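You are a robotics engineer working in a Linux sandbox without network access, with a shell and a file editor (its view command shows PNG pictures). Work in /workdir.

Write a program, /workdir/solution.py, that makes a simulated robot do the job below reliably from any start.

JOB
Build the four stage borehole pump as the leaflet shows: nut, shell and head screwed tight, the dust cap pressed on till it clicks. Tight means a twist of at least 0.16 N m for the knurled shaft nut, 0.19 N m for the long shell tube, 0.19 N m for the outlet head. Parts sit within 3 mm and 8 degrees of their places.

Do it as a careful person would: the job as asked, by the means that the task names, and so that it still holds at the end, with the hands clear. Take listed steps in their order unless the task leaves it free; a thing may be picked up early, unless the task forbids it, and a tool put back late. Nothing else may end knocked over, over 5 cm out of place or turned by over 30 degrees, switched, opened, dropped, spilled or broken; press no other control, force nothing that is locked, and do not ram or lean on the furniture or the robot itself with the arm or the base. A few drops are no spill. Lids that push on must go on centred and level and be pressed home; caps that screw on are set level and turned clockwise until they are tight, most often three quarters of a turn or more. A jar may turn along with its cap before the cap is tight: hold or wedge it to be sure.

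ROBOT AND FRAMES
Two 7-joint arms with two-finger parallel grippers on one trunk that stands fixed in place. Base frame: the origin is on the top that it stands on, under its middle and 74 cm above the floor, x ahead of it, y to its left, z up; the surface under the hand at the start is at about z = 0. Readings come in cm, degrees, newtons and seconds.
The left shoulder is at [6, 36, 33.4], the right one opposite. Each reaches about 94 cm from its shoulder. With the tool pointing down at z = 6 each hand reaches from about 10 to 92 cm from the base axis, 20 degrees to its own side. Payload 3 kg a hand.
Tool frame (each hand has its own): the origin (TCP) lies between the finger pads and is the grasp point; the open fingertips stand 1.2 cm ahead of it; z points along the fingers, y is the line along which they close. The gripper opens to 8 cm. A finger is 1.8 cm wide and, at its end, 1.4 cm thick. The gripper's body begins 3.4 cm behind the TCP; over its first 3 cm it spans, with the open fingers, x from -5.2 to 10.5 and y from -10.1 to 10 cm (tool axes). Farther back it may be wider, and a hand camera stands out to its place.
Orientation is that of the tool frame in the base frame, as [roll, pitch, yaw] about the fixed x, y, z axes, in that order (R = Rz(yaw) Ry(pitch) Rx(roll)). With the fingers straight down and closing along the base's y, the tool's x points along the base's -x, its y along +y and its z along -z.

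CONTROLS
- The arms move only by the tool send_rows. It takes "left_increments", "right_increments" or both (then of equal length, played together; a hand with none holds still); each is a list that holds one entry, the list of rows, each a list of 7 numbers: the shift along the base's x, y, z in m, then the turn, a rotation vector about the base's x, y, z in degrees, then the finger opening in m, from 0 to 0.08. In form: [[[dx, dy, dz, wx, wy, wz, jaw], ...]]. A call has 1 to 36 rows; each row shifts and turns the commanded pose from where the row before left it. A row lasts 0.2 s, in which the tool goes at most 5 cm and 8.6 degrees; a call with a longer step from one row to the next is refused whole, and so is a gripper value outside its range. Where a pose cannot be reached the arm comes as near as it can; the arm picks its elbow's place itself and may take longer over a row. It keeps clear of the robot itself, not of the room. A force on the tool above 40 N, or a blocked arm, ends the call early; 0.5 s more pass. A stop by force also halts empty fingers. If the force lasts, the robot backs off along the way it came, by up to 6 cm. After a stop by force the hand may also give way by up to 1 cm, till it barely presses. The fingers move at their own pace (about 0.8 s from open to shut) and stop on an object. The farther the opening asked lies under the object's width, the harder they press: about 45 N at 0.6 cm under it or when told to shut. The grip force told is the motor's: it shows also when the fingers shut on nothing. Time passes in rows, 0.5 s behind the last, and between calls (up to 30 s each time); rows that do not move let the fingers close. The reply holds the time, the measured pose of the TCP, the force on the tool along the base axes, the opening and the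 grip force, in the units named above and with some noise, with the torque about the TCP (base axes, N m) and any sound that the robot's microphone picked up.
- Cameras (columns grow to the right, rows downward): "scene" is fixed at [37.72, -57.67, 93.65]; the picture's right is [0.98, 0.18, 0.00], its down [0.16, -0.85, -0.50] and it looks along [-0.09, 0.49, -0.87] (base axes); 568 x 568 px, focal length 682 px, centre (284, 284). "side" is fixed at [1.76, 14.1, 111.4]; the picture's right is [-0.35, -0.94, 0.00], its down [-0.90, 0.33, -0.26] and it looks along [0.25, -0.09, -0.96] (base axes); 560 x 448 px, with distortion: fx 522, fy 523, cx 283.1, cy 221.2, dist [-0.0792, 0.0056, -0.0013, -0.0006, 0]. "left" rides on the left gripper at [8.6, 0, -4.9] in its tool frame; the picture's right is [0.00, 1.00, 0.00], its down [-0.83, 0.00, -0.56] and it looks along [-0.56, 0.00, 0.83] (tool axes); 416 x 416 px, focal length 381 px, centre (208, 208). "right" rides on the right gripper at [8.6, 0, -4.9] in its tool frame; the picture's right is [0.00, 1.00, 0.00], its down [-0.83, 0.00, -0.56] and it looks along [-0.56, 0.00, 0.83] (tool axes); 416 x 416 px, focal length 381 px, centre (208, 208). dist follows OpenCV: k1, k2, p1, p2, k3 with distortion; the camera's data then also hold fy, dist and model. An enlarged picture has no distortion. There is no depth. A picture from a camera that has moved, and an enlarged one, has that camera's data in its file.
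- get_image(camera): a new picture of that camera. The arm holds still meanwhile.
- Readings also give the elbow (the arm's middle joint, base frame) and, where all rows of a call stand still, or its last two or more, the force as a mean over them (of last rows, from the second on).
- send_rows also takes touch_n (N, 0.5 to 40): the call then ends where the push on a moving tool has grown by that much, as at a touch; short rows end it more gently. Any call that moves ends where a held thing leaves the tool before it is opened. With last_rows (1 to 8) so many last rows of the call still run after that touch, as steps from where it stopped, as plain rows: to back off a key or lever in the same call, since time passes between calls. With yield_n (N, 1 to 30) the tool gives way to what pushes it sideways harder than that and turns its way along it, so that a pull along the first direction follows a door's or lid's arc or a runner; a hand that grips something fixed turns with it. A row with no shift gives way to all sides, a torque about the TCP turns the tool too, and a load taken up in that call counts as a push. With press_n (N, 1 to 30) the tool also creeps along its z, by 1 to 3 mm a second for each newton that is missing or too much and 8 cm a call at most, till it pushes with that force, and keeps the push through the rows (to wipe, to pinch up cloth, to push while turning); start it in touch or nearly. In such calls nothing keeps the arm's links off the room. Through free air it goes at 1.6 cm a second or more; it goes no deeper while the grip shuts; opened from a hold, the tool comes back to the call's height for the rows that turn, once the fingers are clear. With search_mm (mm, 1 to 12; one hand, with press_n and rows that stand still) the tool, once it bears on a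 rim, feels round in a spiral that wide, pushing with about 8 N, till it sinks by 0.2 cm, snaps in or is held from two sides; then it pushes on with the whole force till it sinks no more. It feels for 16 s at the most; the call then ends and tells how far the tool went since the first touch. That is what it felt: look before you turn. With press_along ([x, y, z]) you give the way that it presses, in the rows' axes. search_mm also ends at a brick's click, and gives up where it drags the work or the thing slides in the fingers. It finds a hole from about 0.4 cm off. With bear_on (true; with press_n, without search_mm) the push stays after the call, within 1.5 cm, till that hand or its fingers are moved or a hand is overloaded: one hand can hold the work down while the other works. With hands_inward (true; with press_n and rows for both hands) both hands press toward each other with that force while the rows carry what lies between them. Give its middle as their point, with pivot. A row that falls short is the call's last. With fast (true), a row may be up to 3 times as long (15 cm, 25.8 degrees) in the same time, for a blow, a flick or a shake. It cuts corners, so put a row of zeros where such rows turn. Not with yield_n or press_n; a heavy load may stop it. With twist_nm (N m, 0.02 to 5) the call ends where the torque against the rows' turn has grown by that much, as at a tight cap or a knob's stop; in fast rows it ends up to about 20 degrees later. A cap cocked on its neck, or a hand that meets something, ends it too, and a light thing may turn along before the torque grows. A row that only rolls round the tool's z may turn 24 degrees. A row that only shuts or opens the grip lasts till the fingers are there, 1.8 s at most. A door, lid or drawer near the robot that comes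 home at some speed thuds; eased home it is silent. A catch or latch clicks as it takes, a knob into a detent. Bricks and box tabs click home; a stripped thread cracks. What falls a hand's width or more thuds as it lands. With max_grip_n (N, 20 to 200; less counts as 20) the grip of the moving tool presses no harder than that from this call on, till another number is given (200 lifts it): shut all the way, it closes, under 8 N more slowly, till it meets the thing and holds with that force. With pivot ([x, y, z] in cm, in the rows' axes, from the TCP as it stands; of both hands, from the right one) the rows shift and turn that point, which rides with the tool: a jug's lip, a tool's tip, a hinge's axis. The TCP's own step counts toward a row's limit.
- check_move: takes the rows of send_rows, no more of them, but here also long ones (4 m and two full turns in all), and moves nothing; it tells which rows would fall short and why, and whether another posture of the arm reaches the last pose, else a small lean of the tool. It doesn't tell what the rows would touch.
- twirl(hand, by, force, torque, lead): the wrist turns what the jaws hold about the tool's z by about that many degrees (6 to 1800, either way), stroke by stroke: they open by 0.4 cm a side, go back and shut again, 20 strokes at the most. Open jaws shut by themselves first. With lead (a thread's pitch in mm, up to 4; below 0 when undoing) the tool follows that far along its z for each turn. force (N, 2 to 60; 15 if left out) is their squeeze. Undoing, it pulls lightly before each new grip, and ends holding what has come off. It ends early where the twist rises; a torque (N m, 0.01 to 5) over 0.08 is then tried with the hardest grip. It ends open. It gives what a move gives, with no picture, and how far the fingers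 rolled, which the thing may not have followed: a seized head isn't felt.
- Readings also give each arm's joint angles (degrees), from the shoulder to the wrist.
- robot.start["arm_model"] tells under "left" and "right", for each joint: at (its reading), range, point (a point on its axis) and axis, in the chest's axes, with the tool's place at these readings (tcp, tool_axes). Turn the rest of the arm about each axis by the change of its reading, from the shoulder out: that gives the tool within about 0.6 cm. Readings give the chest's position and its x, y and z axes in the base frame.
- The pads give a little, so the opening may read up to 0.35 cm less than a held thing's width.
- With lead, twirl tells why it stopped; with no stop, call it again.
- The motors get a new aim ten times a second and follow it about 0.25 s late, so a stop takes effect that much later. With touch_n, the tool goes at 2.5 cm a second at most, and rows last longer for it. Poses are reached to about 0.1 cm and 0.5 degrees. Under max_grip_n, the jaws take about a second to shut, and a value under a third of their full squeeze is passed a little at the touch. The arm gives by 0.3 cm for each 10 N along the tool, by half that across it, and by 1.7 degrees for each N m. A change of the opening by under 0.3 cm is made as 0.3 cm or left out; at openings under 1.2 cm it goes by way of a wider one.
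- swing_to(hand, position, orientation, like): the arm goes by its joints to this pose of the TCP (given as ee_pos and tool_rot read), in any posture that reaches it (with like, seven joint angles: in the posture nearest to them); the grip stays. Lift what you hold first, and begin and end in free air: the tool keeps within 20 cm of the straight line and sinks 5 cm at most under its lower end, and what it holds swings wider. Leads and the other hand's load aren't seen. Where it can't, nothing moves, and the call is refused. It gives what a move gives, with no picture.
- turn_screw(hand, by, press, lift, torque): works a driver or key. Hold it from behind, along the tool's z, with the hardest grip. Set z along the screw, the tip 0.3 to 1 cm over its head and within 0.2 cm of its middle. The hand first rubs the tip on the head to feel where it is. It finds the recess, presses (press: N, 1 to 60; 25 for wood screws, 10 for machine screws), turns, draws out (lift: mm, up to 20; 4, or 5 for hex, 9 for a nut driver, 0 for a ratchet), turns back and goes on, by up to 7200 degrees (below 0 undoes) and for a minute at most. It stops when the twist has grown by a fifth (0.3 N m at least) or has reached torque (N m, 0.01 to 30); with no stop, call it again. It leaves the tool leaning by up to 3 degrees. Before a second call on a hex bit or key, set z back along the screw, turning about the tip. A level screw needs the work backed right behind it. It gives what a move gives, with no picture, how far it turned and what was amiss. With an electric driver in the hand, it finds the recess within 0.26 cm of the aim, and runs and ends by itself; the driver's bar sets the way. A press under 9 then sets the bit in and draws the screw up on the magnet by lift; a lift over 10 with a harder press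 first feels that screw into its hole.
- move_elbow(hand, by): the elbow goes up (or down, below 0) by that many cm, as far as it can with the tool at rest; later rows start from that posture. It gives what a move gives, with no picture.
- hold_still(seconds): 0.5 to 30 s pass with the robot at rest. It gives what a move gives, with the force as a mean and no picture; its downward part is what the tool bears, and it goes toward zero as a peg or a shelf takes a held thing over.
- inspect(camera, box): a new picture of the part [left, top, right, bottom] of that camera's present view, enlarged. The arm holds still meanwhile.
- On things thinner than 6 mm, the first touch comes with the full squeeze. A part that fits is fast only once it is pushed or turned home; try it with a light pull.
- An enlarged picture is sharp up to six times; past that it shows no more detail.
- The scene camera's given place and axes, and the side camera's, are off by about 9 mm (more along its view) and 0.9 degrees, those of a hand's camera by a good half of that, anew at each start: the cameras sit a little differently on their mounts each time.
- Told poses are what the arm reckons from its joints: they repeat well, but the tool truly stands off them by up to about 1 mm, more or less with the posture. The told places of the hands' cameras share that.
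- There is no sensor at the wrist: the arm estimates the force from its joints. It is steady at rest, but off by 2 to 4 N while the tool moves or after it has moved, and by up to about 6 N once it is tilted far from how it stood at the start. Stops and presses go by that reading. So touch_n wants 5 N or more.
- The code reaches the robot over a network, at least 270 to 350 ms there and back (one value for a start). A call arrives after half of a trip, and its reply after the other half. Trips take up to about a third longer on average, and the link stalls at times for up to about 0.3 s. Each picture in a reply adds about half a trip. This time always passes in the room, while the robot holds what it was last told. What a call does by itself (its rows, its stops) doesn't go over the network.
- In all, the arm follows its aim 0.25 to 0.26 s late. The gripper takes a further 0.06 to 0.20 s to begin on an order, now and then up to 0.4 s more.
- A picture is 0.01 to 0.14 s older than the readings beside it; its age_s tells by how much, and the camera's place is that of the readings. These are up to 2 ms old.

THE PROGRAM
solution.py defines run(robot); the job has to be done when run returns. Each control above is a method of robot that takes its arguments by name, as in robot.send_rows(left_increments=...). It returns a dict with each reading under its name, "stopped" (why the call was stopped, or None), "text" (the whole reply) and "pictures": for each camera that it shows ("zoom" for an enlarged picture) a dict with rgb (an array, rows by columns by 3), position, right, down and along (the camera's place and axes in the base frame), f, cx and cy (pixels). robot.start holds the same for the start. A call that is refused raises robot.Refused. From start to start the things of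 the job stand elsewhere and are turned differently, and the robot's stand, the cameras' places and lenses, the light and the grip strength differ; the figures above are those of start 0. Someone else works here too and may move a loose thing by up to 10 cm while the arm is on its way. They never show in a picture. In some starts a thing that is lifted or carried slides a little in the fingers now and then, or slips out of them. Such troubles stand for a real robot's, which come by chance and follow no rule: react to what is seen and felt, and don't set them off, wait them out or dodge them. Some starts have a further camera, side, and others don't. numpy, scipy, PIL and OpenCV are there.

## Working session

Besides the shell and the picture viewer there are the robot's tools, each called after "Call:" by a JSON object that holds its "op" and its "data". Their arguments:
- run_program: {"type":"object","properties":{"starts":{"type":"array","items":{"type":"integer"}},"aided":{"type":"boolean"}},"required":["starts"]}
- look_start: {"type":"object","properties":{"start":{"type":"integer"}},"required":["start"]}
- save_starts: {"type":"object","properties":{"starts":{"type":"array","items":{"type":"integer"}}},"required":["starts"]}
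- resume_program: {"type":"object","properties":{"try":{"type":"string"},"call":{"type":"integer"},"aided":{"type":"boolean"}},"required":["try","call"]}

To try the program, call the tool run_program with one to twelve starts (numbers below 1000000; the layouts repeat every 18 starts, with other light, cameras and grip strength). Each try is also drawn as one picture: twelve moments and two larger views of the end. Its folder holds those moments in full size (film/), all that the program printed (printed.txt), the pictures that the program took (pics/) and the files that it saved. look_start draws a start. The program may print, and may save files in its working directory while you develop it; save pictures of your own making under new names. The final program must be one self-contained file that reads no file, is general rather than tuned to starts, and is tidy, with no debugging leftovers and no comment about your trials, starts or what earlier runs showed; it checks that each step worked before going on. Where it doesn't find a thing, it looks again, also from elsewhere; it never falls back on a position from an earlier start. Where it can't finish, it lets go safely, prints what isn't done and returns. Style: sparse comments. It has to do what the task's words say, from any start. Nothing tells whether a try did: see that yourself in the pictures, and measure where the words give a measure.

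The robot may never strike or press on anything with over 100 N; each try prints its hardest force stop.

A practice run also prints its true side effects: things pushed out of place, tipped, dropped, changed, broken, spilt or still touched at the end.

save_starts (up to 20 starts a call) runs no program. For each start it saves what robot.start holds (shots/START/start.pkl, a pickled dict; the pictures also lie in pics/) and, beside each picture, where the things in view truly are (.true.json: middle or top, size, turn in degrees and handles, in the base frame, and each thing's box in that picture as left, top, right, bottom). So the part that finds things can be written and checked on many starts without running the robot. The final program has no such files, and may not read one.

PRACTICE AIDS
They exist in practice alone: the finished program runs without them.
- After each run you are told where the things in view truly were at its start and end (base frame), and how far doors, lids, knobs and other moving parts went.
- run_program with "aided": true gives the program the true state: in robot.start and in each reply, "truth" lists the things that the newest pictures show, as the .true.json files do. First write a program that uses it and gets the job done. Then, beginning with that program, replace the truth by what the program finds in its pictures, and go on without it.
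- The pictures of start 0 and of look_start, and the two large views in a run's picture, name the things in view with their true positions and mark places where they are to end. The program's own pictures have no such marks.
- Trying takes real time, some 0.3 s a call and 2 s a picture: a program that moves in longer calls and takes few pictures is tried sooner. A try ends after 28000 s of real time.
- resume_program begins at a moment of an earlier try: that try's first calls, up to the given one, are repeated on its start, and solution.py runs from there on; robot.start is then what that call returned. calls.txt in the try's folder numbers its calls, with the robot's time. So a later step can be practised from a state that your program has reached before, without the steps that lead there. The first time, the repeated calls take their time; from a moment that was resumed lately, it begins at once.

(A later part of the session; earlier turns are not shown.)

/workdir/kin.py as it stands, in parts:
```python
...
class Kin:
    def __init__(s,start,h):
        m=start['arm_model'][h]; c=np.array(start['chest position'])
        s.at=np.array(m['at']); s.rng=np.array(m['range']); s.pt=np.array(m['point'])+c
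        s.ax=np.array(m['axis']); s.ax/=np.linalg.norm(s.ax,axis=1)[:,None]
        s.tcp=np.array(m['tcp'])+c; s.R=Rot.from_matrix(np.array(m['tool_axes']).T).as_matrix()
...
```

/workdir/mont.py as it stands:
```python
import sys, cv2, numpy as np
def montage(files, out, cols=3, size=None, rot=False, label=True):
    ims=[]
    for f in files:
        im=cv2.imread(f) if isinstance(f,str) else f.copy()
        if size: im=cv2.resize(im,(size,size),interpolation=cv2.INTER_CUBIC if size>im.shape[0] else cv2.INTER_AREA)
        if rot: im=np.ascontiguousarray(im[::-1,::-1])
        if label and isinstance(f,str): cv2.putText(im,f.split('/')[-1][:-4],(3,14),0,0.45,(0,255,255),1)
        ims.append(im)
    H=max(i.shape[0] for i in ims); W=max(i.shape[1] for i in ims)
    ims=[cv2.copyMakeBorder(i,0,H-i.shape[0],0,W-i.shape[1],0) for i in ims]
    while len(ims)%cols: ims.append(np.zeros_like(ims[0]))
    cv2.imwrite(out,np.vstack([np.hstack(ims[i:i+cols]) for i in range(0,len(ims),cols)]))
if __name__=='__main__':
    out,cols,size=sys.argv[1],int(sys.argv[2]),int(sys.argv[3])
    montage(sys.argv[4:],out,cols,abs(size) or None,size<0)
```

View /workdir/v/a.png

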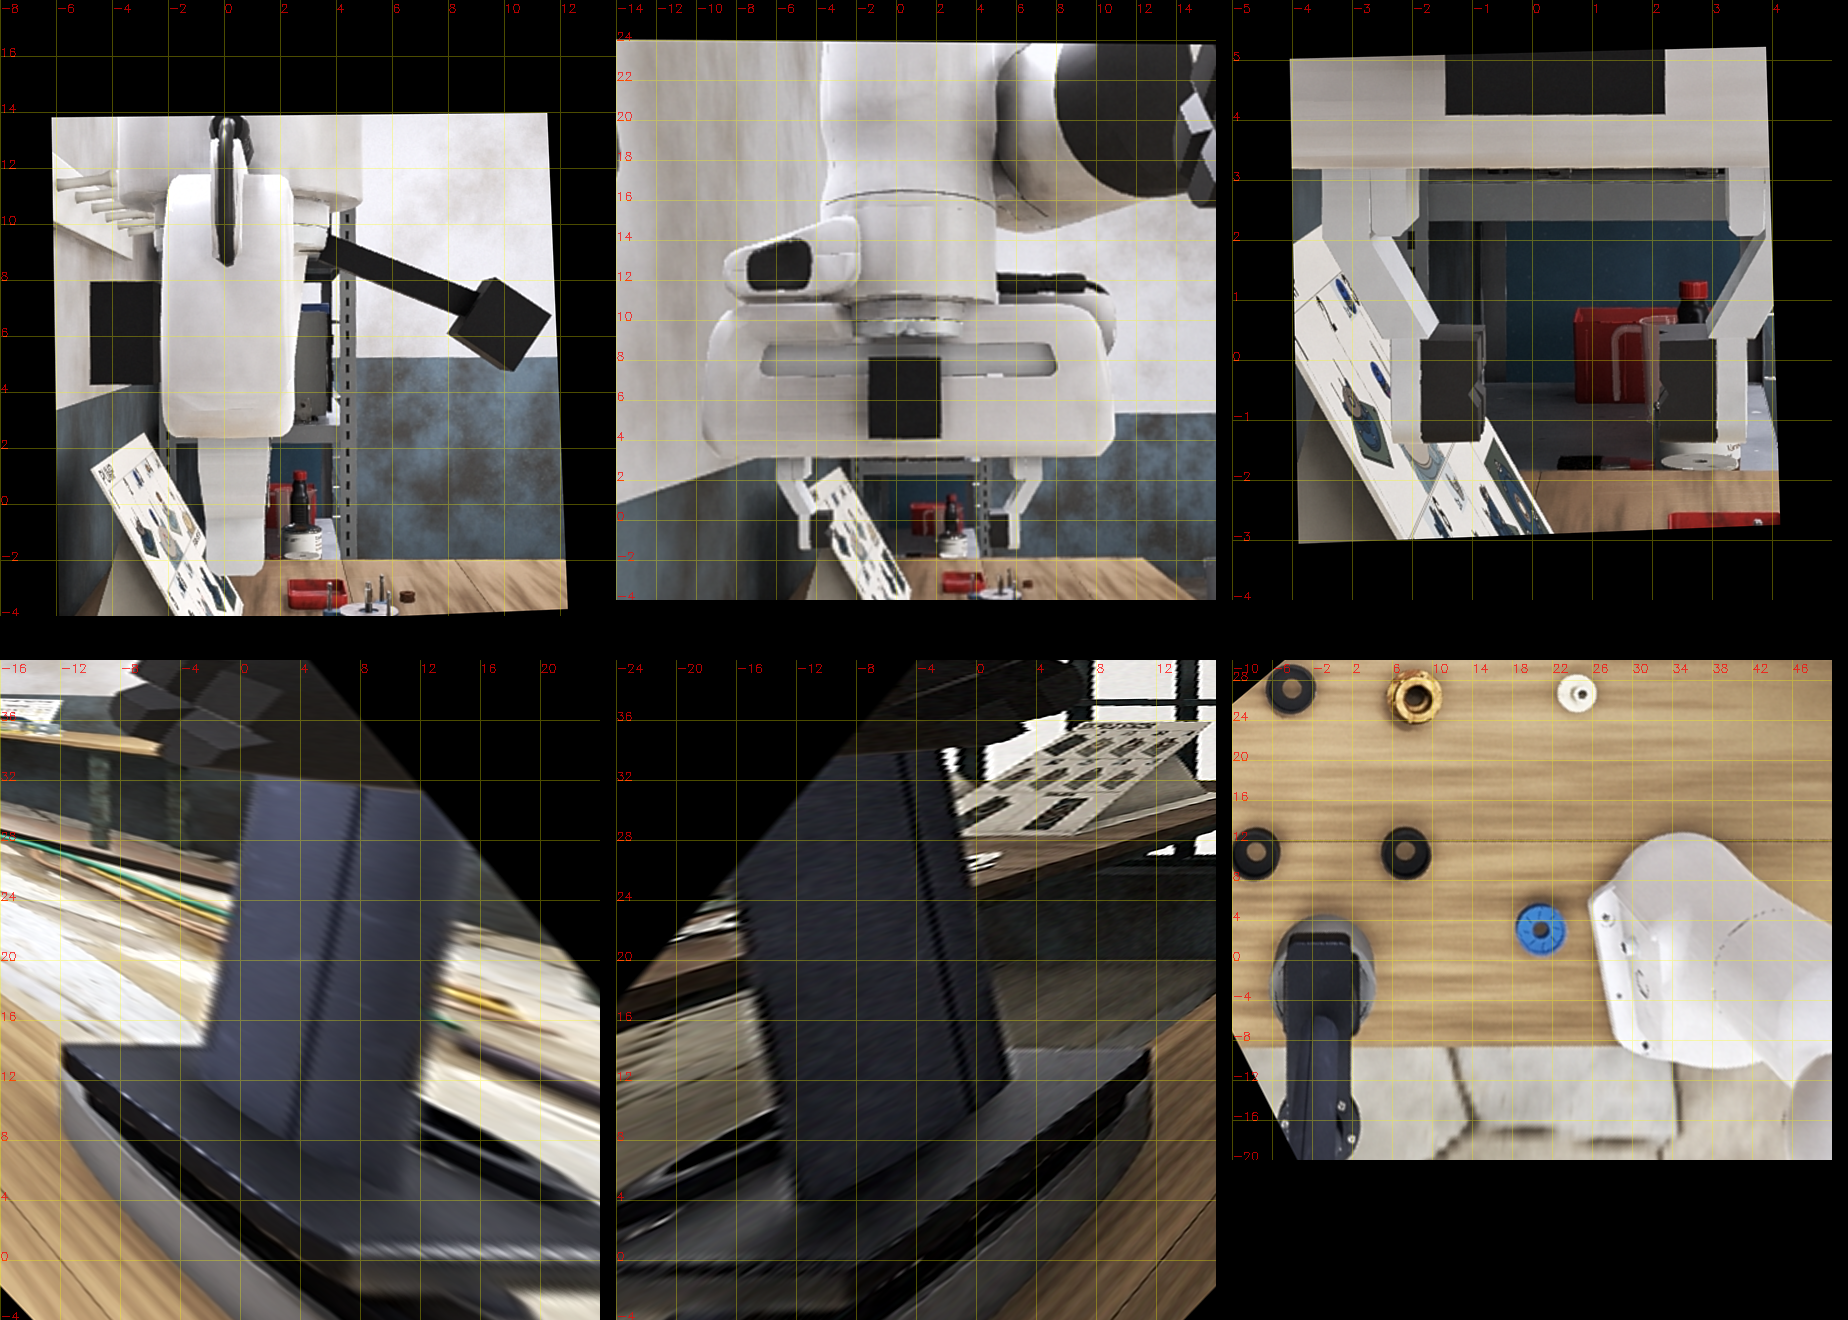

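```bash
mkdir -p /workdir/src; cd /workdir; cat > src/a_head.py <<'E'
"""Builds the four stage borehole pump. Lengths in cm, angles in degrees, base frame."""
import heapq
import itertools

import cv2
import numpy as np
from scipy import ndimage
from scipy.optimize import least_squares
from scipy.spatial.transform import Rotation

HANDS = ('left', 'right')
UP = np.array([0.0, 0.0, 1.0])


class Trouble(Exception):
    """A step did not work."""


def unit(v):
    return v / np.maximum(np.linalg.norm(v, axis=-1, keepdims=True), 1e-12)


def dot(a, b):
    return (a * b).sum(-1)


def wrap(angle, period=360.0):
    return (angle + period / 2) % period - period / 2


def turn(rotvec):
    return Rotation.from_rotvec(np.array(rotvec, float), degrees=True).as_matrix()


def rotvec(R):
    return Rotation.from_matrix(R).as_rotvec(degrees=True)


def heading(yaw):
    return np.array([np.cos(np.radians(yaw)), np.sin(np.radians(yaw)), 0.0])


def downward(yaw, lean=0.0):
    """Fingers down, the camera looking towards yaw; a positive lean lifts the camera."""
    return turn([0, 0, yaw]) @ turn([0, lean, 0]) @ np.diag([-1.0, 1.0, -1.0])


def yaw_of(R):
    return np.degrees(np.arctan2(-R[0, 1], R[1, 1]))


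E
cat > src/b_arm.py <<'E'
# ---------------------------------------------------------------- arms and obstacles

JOINT_AXES = np.array([[0, 0, 1], [0, 1, 0], [0, 0, 1], [0, 1, 0], [1, 0, 0], [0, 1, 0], [0, 0, -1]], float)
JOINT_STEPS = np.array([[0, 0, 0], [0, 0, 0], [0, 0, 31.6], [8.25, 0, 0], [38.4, 0, 8.25], [0, 0, 0], [8.8, 0, 0]])
SQUARE = np.array([0, 0, 0, 90, 0, 90, 0.0])
WRIST_TO_TCP = 20.7
# Balls that cover the links in the square posture: link, offset from its joint, radius.
LINK_BALLS = np.array([
    [0, 0, -7, 0, 6], [0, 0, -2, -1, 6.3], [0, 0, -3, -7, 6], [0, 0, 0, -13, 6],
    [1, 0, 7, 0, 6], [1, 0, 2, 1, 6.3], [1, 0, 3, 7, 6], [1, 0, 0, 13, 6], [1, 0, 0, 18, 6],
    [2, 0, 0, -9, 6], [2, 4, 2, -4, 5.8], [2, 8, 5.5, 0, 5.6], [3, 0, -5.5, 0, 5.6], [3, 0, 0, 0, 5.8],
    [3, 4, -2, 4.5, 5.8], [3, 9.5, 0, 8, 6], [4, -23, 0, 0, 6], [4, -18, 4, 0, 5.2], [4, -13, 8, 0, 4.2],
    [4, -7, 9, 0, 4.2], [4, 0, 7.5, 0, 5.4], [5, 0, 0, 0, 5.6], [5, 4.5, 0, 0, 5.4], [5, 8.8, 0, 4.5, 5.4],
    [5, 8.8, 0, -1, 5], [6, 0, 0, -6.5, 5]])
HAND_BALLS = np.array(
    [[0, y, z, 2.3] for y in np.linspace(-8.2, 8.2, 7) for z in (-5.3, -8.8)]
    + [[0, -7, -12.8, 2.6], [0, 7, -12.8, 2.6], [-3.6, 0, -6.2, 2.7], [9.4, 0, -6.0, 2.2], [6.8, 0, -7.5, 1.2],
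       [4.4, 0, -8.6, 1.4]])


def hand_balls(opening, load=None):
    """Balls in the tool frame that cover the hand, its fingers and what it holds."""
    fingers = [[x, side * (opening / 2 + y), z, r] for side in (-1, 1)
               for x, y, z, r in ((-0.3, 0.7, 0.45, 0.8), (0.3, 0.7, 0.45, 0.8), (0, 1.1, -0.9, 1.2), (0, 1.6, -2.4, 1.3))]
    return np.vstack([HAND_BALLS, fingers] + ([load] if load is not None else []))


def ball_gaps(a, b):
    """Least gap between the balls a (..., n, 4) and b (m, 4), for each ball of a."""
    squares = dot(a[..., :3], a[..., :3])[..., None] + dot(b[:, :3], b[:, :3]) - 2 * a[..., :3] @ b[:, :3].T
    return (np.sqrt(np.maximum(squares, 0)) - b[:, 3]).min(-1) - a[..., 3]


def box_gaps(balls, low, high):
    outside = np.maximum(np.subtract(low, balls[..., :3]), balls[..., :3] - high)
    return np.linalg.norm(np.maximum(outside, 0), axis=-1) + np.minimum(outside.max(-1), 0) - balls[..., 3]


def post_gaps(balls, posts):
    """Least gap to upright cylinders (x, y, radius, top)."""
    posts = np.asarray(posts, float)
    side = np.hypot(balls[..., 0, None] - posts[:, 0], balls[..., 1, None] - posts[:, 1]) - posts[:, 2]
    over = balls[..., 2, None] - posts[:, 3]
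    gaps = np.hypot(np.maximum(side, 0), np.maximum(over, 0)) + np.minimum(np.maximum(side, over), 0)
    return gaps.min(-1) - balls[..., 3]


def placed(balls, p, R):
    """Tool frame balls at tool poses p (..., 3), R (..., 3, 3)."""
    centres = p[..., None, :] + balls[:, :3] @ np.swapaxes(R, -1, -2)
    return np.concatenate([centres, np.broadcast_to(balls[:, 3:], centres.shape[:-1] + (1,))], -1)


class Arm:
    def __init__(self, start, hand):
        model = start['arm_model'][hand]
        self.shoulder = np.add(model['point'][0], start['chest position'])
        self.low, self.high = np.array(model['range']).T
        mirror = np.sign(model['axis'][0][2])
        self.signs = np.array([mirror, 1, mirror, 1, mirror, 1, mirror])

    def frames(self, q):
        angles = np.radians(np.asarray(q) * self.signs - SQUARE)
        R = np.broadcast_to(np.eye(3), angles.shape[:-1] + (3, 3))
        p = self.shoulder
        points, turns = [], []
        for i, axis in enumerate(JOINT_AXES):
            K = np.cross(np.eye(3), axis)
            a = angles[..., i, None, None]
            p = p + R @ JOINT_STEPS[i]
            R = R @ (np.eye(3) + np.sin(a) * K + (1 - np.cos(a)) * (K @ K))
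            points.append(p)
            turns.append(R)
        return np.stack(points, -2), np.stack(turns, -3)

    def shape(self, q):
        """The tool's place and axes and the links' balls."""
        points, turns = self.frames(q)
        link = LINK_BALLS[:, 0].astype(int)
        centres = points[..., link, :] + dot(turns[..., link, :, :], LINK_BALLS[:, None, 1:4])
        balls = np.concatenate([centres, np.broadcast_to(LINK_BALLS[:, 4:], centres.shape[:-1] + (1,))], -1)
        R = turns[..., 6, :, :] * [-1, 1, -1]
        return points[..., 6, :] + WRIST_TO_TCP * R[..., 2], R, balls

    def slack(self, q):
        return np.minimum(q - self.low, self.high - q).min(-1)

    def postures(self, p, R, step=4.0):
        """All postures that reach a pose, sampled along the last joint."""
        q7 = np.radians(np.tile(np.arange(-210, 210, step), 2))[:, None]
        branch = np.repeat([1, -1], len(q7) // 2)
        offset = -np.cos(q7) * R[:, 0] + np.sin(q7) * R[:, 1]
        axis6 = np.sin(q7) * R[:, 0] + np.cos(q7) * R[:, 1]
        wrist = p - WRIST_TO_TCP * R[:, 2] - 8.8 * offset - self.shoulder
        upper, fore = np.hypot(31.6, 8.25), np.hypot(38.4, 8.25)
        with np.errstate(invalid='ignore'):
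            q4 = np.arccos((dot(wrist, wrist) - upper ** 2 - fore ** 2) / (2 * upper * fore))
            q4 += np.arctan2(8.25, 31.6) + np.arctan2(8.25, 38.4)
            c, s = np.cos(q4)[:, None], np.sin(q4)[:, None]
            along, across = 38.4 + 31.6 * c + 8.25 * s, 8.25 + 31.6 * s - 8.25 * c
            a, b = dot(wrist, offset), wrist @ R[:, 2]
            phi = np.arctan2(b, a) + branch * np.arccos(along[:, 0] / np.hypot(a, b))
            f = np.cos(phi)[:, None] * offset + np.sin(phi)[:, None] * R[:, 2]
            n = (wrist - along * f) / across
            u, m = c * f + s * n, s * f - c * n
            q1, q2 = np.arctan2(u[:, 1], u[:, 0]), np.arccos(u[:, 2])
        axis2 = np.stack([-np.sin(q1), np.cos(q1), 0 * q1], -1)
        axis4 = np.cross(u, m)
        q3 = np.arctan2(dot(np.cross(axis2, axis4), u), dot(axis2, axis4))
        q5 = np.arctan2(dot(np.cross(axis4, axis6), f), dot(axis4, axis6))
        q = np.degrees(np.stack([q1, q2, q3, q4, q5, np.pi / 2 - phi, q7[:, 0]], -1))
        q = np.vstack([q, q * [1, -1, 1, 1, 1, 1, 1] + [180, 0, 180, 0, 0, 0, 0]])
        q[:, :6] = wrap(q[:, :6])
        q *= self.signs
        return q[self.slack(q) > 3]

    def follow(self, q, p, R, step=2.0):
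        """Postures on a straight way of the tool, with the least joint motion; None if out of reach."""
        p0, R0, _ = self.shape(q)
        swing = rotvec(R @ R0.T)
        count = int(max(np.linalg.norm(p - p0) / step, np.linalg.norm(swing) / (4 * step))) + 1
        way = [np.array(q, float)]
        for t in np.linspace(0, 1, count + 1)[1:]:
            q = way[-1]
            for _ in range(2):
                points, turns = self.frames(q)
                tool = turns[6] * [-1, 1, -1]
                tcp = points[6] + WRIST_TO_TCP * tool[:, 2]
                axes = dot(turns, JOINT_AXES[:, None]) * self.signs[:, None]
                J = np.hstack([np.cross(axes, tcp - points), 30 * axes]).T
                miss = np.r_[p0 + t * (p - p0) - tcp, 30 * np.radians(rotvec(turn(t * swing) @ R0 @ tool.T))]
                q = q + np.degrees(J.T @ np.linalg.solve(J @ J.T + 0.3 * np.eye(6), miss))
            if np.linalg.norm(miss) > 0.6 or self.slack(q) < 1.5:
                return None
            way.append(q)
        return np.array(way)


E
cat > /tmp/t.py <<'E'
import pickle,numpy as np,cv2
exec(open('src/a_head.py').read()+open('src/b_arm.py').read())
np.set_printoptions(precision=1,suppress=True,linewidth=170)
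from mont import montage
ims=[]
for s,cam in ((2,'scene'),(6,'scene'),(12,'scene'),(16,'scene'),(5,'side'),(2,'side')):
    st=pickle.load(open(f'shots/{s}/start.pkl','rb'))
    p=st['pictures'][cam]; im=cv2.resize(p['rgb'][...,::-1],None,fx=1.2,fy=1.2)
    balls=[[-2-0.2*z,0,9+z,3] for z in range(0,80,5)]
    for h in HANDS:
        a=Arm(st,h); q=np.array(st[h+'_joint angles']); t,R,B=a.shape(q)
        Q=a.postures(t,R); t2,R2,_=a.shape(Q)
        print(t-st[h+'_ee_pos'],len(Q),np.abs(t2-t).max(),np.abs(R2-R).max(),Q[np.abs(Q-q).sum(1).argmin()],q)
        balls+=list(B)+list(placed(hand_balls(8),t,R))
    for b in balls:
        d=np.array(b[:3])-p['position']; z=d@p['along']
        if z>5: cv2.circle(im,(int(1.2*(p['cx']+p['f']*(d@p['right'])/z)),int(1.2*(p['cy']+p['f']*(d@p['down'])/z))),int(1.2*p['f']*b[3]/z),(0,0,255),1)
    ims.append(im)
montage(ims,'v/a.png',3)
st=pickle.load(open('shots/0/start.pkl','rb')); a=Arm(st,'right')
print(a.follow([24.4, -18.9, 3.6, 136.1, 1.3, 62.8, 27.2],np.array([45,-15,35.]),downward(90))[-1],[35.6, -18.9, -6.8, 136.1, -2.5, 62.8, -60.0])
print(a.follow(st['right_joint angles'],np.array([35,-45,35.]),downward(0))[-1],[-1.9, -47.7, -13.3, 156.2, -10.3, 71.1, -7.5])
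a=Arm(st,'left')
print(a.follow(st['left_joint angles'],np.array([42,5,30.]),downward(0,-15))[-1],[13.6, -17.3, 29.3, 143.7, -2.9, 40.4, 44.9])
print(a.follow([-53.1, -61.3, 72.1, 173.4, 62.4, 67.9, -53.5],np.array([45,35,35.]),downward(0),1),[-70.5, -59.3, 56.4, 140.2, 45.5, 85.3, -38.1])
print(a.follow([-44.3, -57.9, 84.6, 158.4, 60.0, 83.8, -26.5],np.array([40,15,35.]),downward(0))[-1],[-46.6, -65.4, 58.8, 138.4, 51.2, 90.5, -11.6])
E
PYTHONPATH=. python3 /tmp/t.py
```

```text
Traceback (most recent call last):
  File "/tmp/t.py", line 1, in <module>
    import pickle,numpy as np,cv2
ModuleNotFoundError: No module named 'cv2'
```

View /workdir/v/a.png

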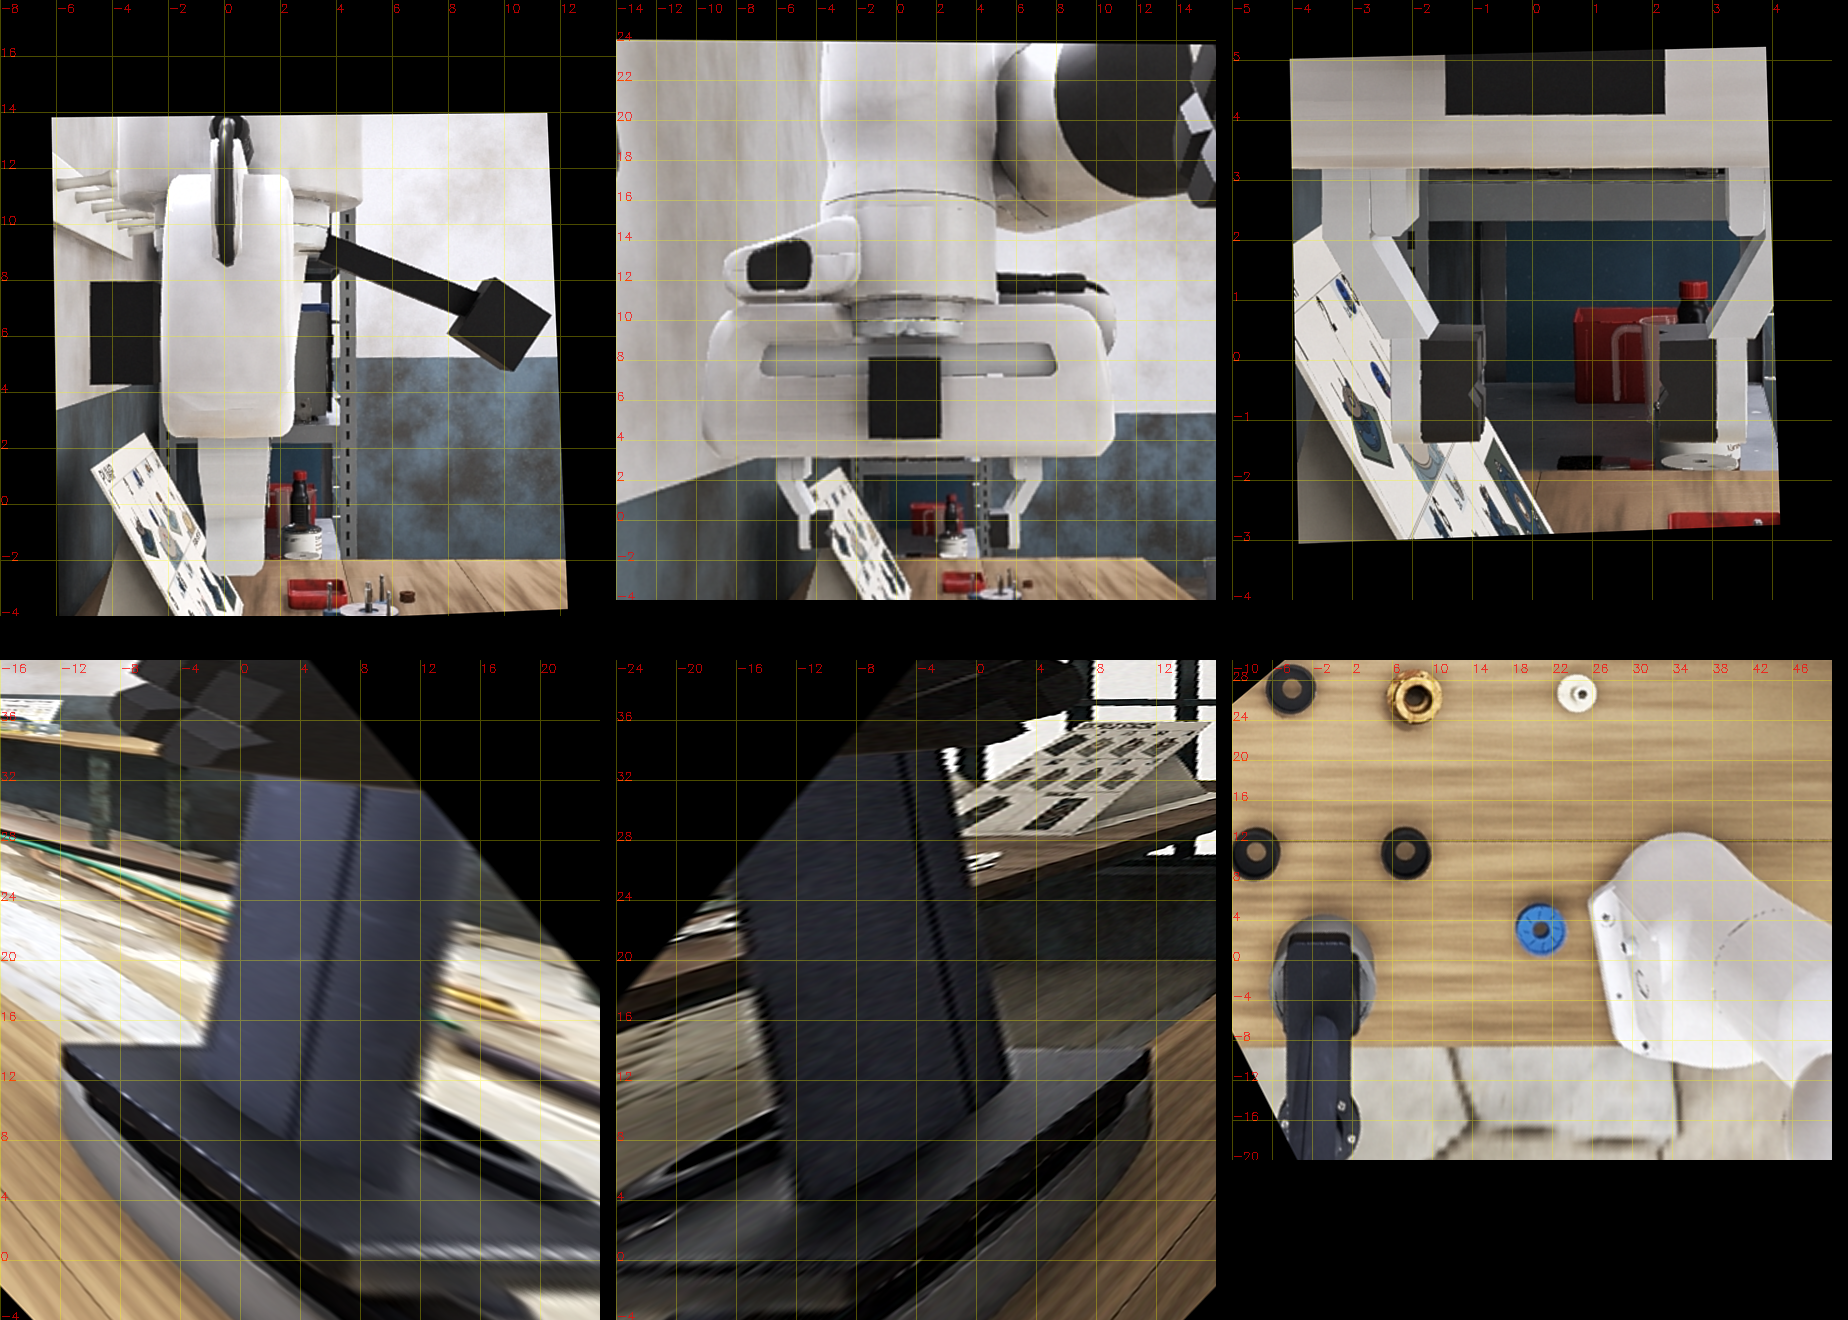

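```bash
cd /workdir; python3 - < /tmp/t.py
```

```text
[ 0. -0.  0.] 52 7.815970093361102e-14 1.3877381231999775e-15 [  9.9 -19.7  -4.9 134.   -1.8  65.6   6. ] [  3.8 -19.6   0.7 134.    0.3  65.6   4.3]
[-0.  0.  0.] 48 1.1368683772161603e-13 2.2186029055570877e-15 [ 22.9  -7.    7.3 110.6   1.   76.4  30. ] [ 25.1  -7.    5.3 110.6   0.7  76.4  30.2]
[0. 0. 0.] 49 8.526512829121202e-14 1.5337123931979946e-15 [  6.7 -10.5  16.5 119.5   3.2  70.7  22. ] [ 18.6 -10.1   5.4 119.5   1.1  70.6  23.7]
[-0.  0. -0.] 41 1.2789769243681803e-13 2.3733185555707692e-15 [-4.   5.3 13.8 94.7 -1.3 80.2 10. ] [ 4.8  5.2  4.5 94.7 -0.4 80.2  9.4]
[ 0.  0. -0.] 62 4.973799150320701e-14 1.4940305936850251e-15 [ -5.1 -37.4  -1.5 135.9  -0.9  81.5  -6. ] [ -5.5 -37.4  -1.2 135.9  -0.7  81.5  -6.2]
[-0.   0.1  0. ] 31 8.526512829121202e-14 1.246615657923833e-15 [24.9 16.7  8.7 91.8 -2.6 71.7 34. ] [30.5 16.5  2.3 91.8 -0.7 71.7 32.8]
[-0.  0.  0.] 55 4.973799150320701e-14 1.3535179921309037e-15 [-15.  -36.8   1.6 144.5   1.   72.3 -14. ] [-11.7 -36.8  -1.1 144.5  -0.7  72.3 -12.4]
[0.  0.  0.1] 40 2.8421709430404007e-13 4.22968951530045e-15 [ 54.7   4.1 -16.3  97.4   1.2  78.7  38. ] [33.6  4.   5.6 97.4 -0.4 78.7 39.1]
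[-0.  0. -0.] 60 5.684341886080802e-14 1.4137454228124735e-15 [ -3.9 -48.2  -3.5 144.   -2.6  84.1  -6. ] [ -5.3 -48.1  -2.5 144.   -1.9  84.1  -6.8]
[-0.  -0.  -0.1] 37 1.9895196601282805e-13 3.1452705023804484e-15 [29.5  9.8  8.2 93.7 -1.4 76.7 38. ] [32.7  9.7  4.7 93.7 -0.8 76.7 37.6]
[ 0. -0.  0.] 52 7.815970093361102e-14 1.3877381231999775e-15 [  9.9 -19.7  -4.9 134.   -1.8  65.6   6. ] [  3.8 -19.6   0.7 134.    0.3  65.6   4.3]
[-0.  0.  0.] 48 1.1368683772161603e-13 2.2186029055570877e-15 [ 22.9  -7.    7.3 110.6   1.   76.4  30. ] [ 25.1  -7.    5.3 110.6   0.7  76.4  30.2]
[ 36.5 -19.   -7.6 136.1  -2.8  62.8 -59.4] [35.6, -18.9, -6.8, 136.1, -2.5, 62.8, -60.0]
[ -1.5 -48.  -13.6 156.5 -10.7  71.   -7.2] [-1.9, -47.7, -13.3, 156.2, -10.3, 71.1, -7.5]
[ 13.7 -17.2  29.1 143.8  -2.8  40.2  44.5] [13.6, -17.3, 29.3, 143.7, -2.9, 40.4, 44.9]
[[-53.1 -61.3  72.1 173.4  62.4  67.9 -53.5]
 [-53.6 -61.9  70.8 172.4  61.1  68.9 -52.9]
 [-54.1 -62.5  69.5 171.4  59.9  69.9 -52.3]
 [-54.7 -62.9  68.4 170.3  58.8  70.8 -51.8]
 [-55.3 -63.3  67.3 169.2  57.7  71.7 -51.2]
 [-55.9 -63.6  66.3 168.   56.7  72.6 -50.6]
 [-56.6 -63.8  65.3 166.9  55.8  73.4 -50.1]
 [-57.2 -64.   64.4 165.7  54.9  74.2 -49.5]
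 [-57.9 -64.1  63.6 164.5  54.1  74.9 -49. ]
 [-58.6 -64.1  62.8 163.2  53.3  75.7 -48.4]
 [-59.3 -64.1  62.1 161.9  52.6  76.4 -47.8]
 [-60.  -64.   61.5 160.6  52.   77.  -47.3]
 [-60.7 -63.9  60.8 159.3  51.3  77.7 -46.7]
 [-61.5 -63.8  60.2 158.   50.7  78.3 -46.1]
 [-62.2 -63.6  59.7 156.6  50.2  78.9 -45.5]
 [-62.9 -63.4  59.2 155.3  49.7  79.5 -44.9]
 [-63.6 -63.1  58.8 153.9  49.2  80.1 -44.3]
 [-64.3 -62.8  58.3 152.5  48.7  80.7 -43.6]
 [-65.  -62.5  58.  151.1  48.3  81.3 -43. ]
 [-65.8 -62.1  57.6 149.6  47.9  81.8 -42.4]
 [-66.5 -61.8  57.3 148.2  47.5  82.4 -41.7]
 [-67.2 -61.4  57.  146.7  47.2  82.9 -41. ]
 [-67.9 -60.9  56.8 145.2  46.9  83.4 -40.4]
 [-68.7 -60.5  56.5 143.7  46.6  83.9 -39.7]
 [-69.4 -60.   56.4 142.2  46.3  84.4 -39. ]
 [-70.2 -59.6  56.2 140.7  46.   84.9 -38.2]] [-70.5, -59.3, 56.4, 140.2, 45.5, 85.3, -38.1]
[-46.4 -65.5  58.8 138.4  51.1  90.2 -11.9] [-46.6, -65.4, 58.8, 138.4, 51.2, 90.5, -11.6]
```

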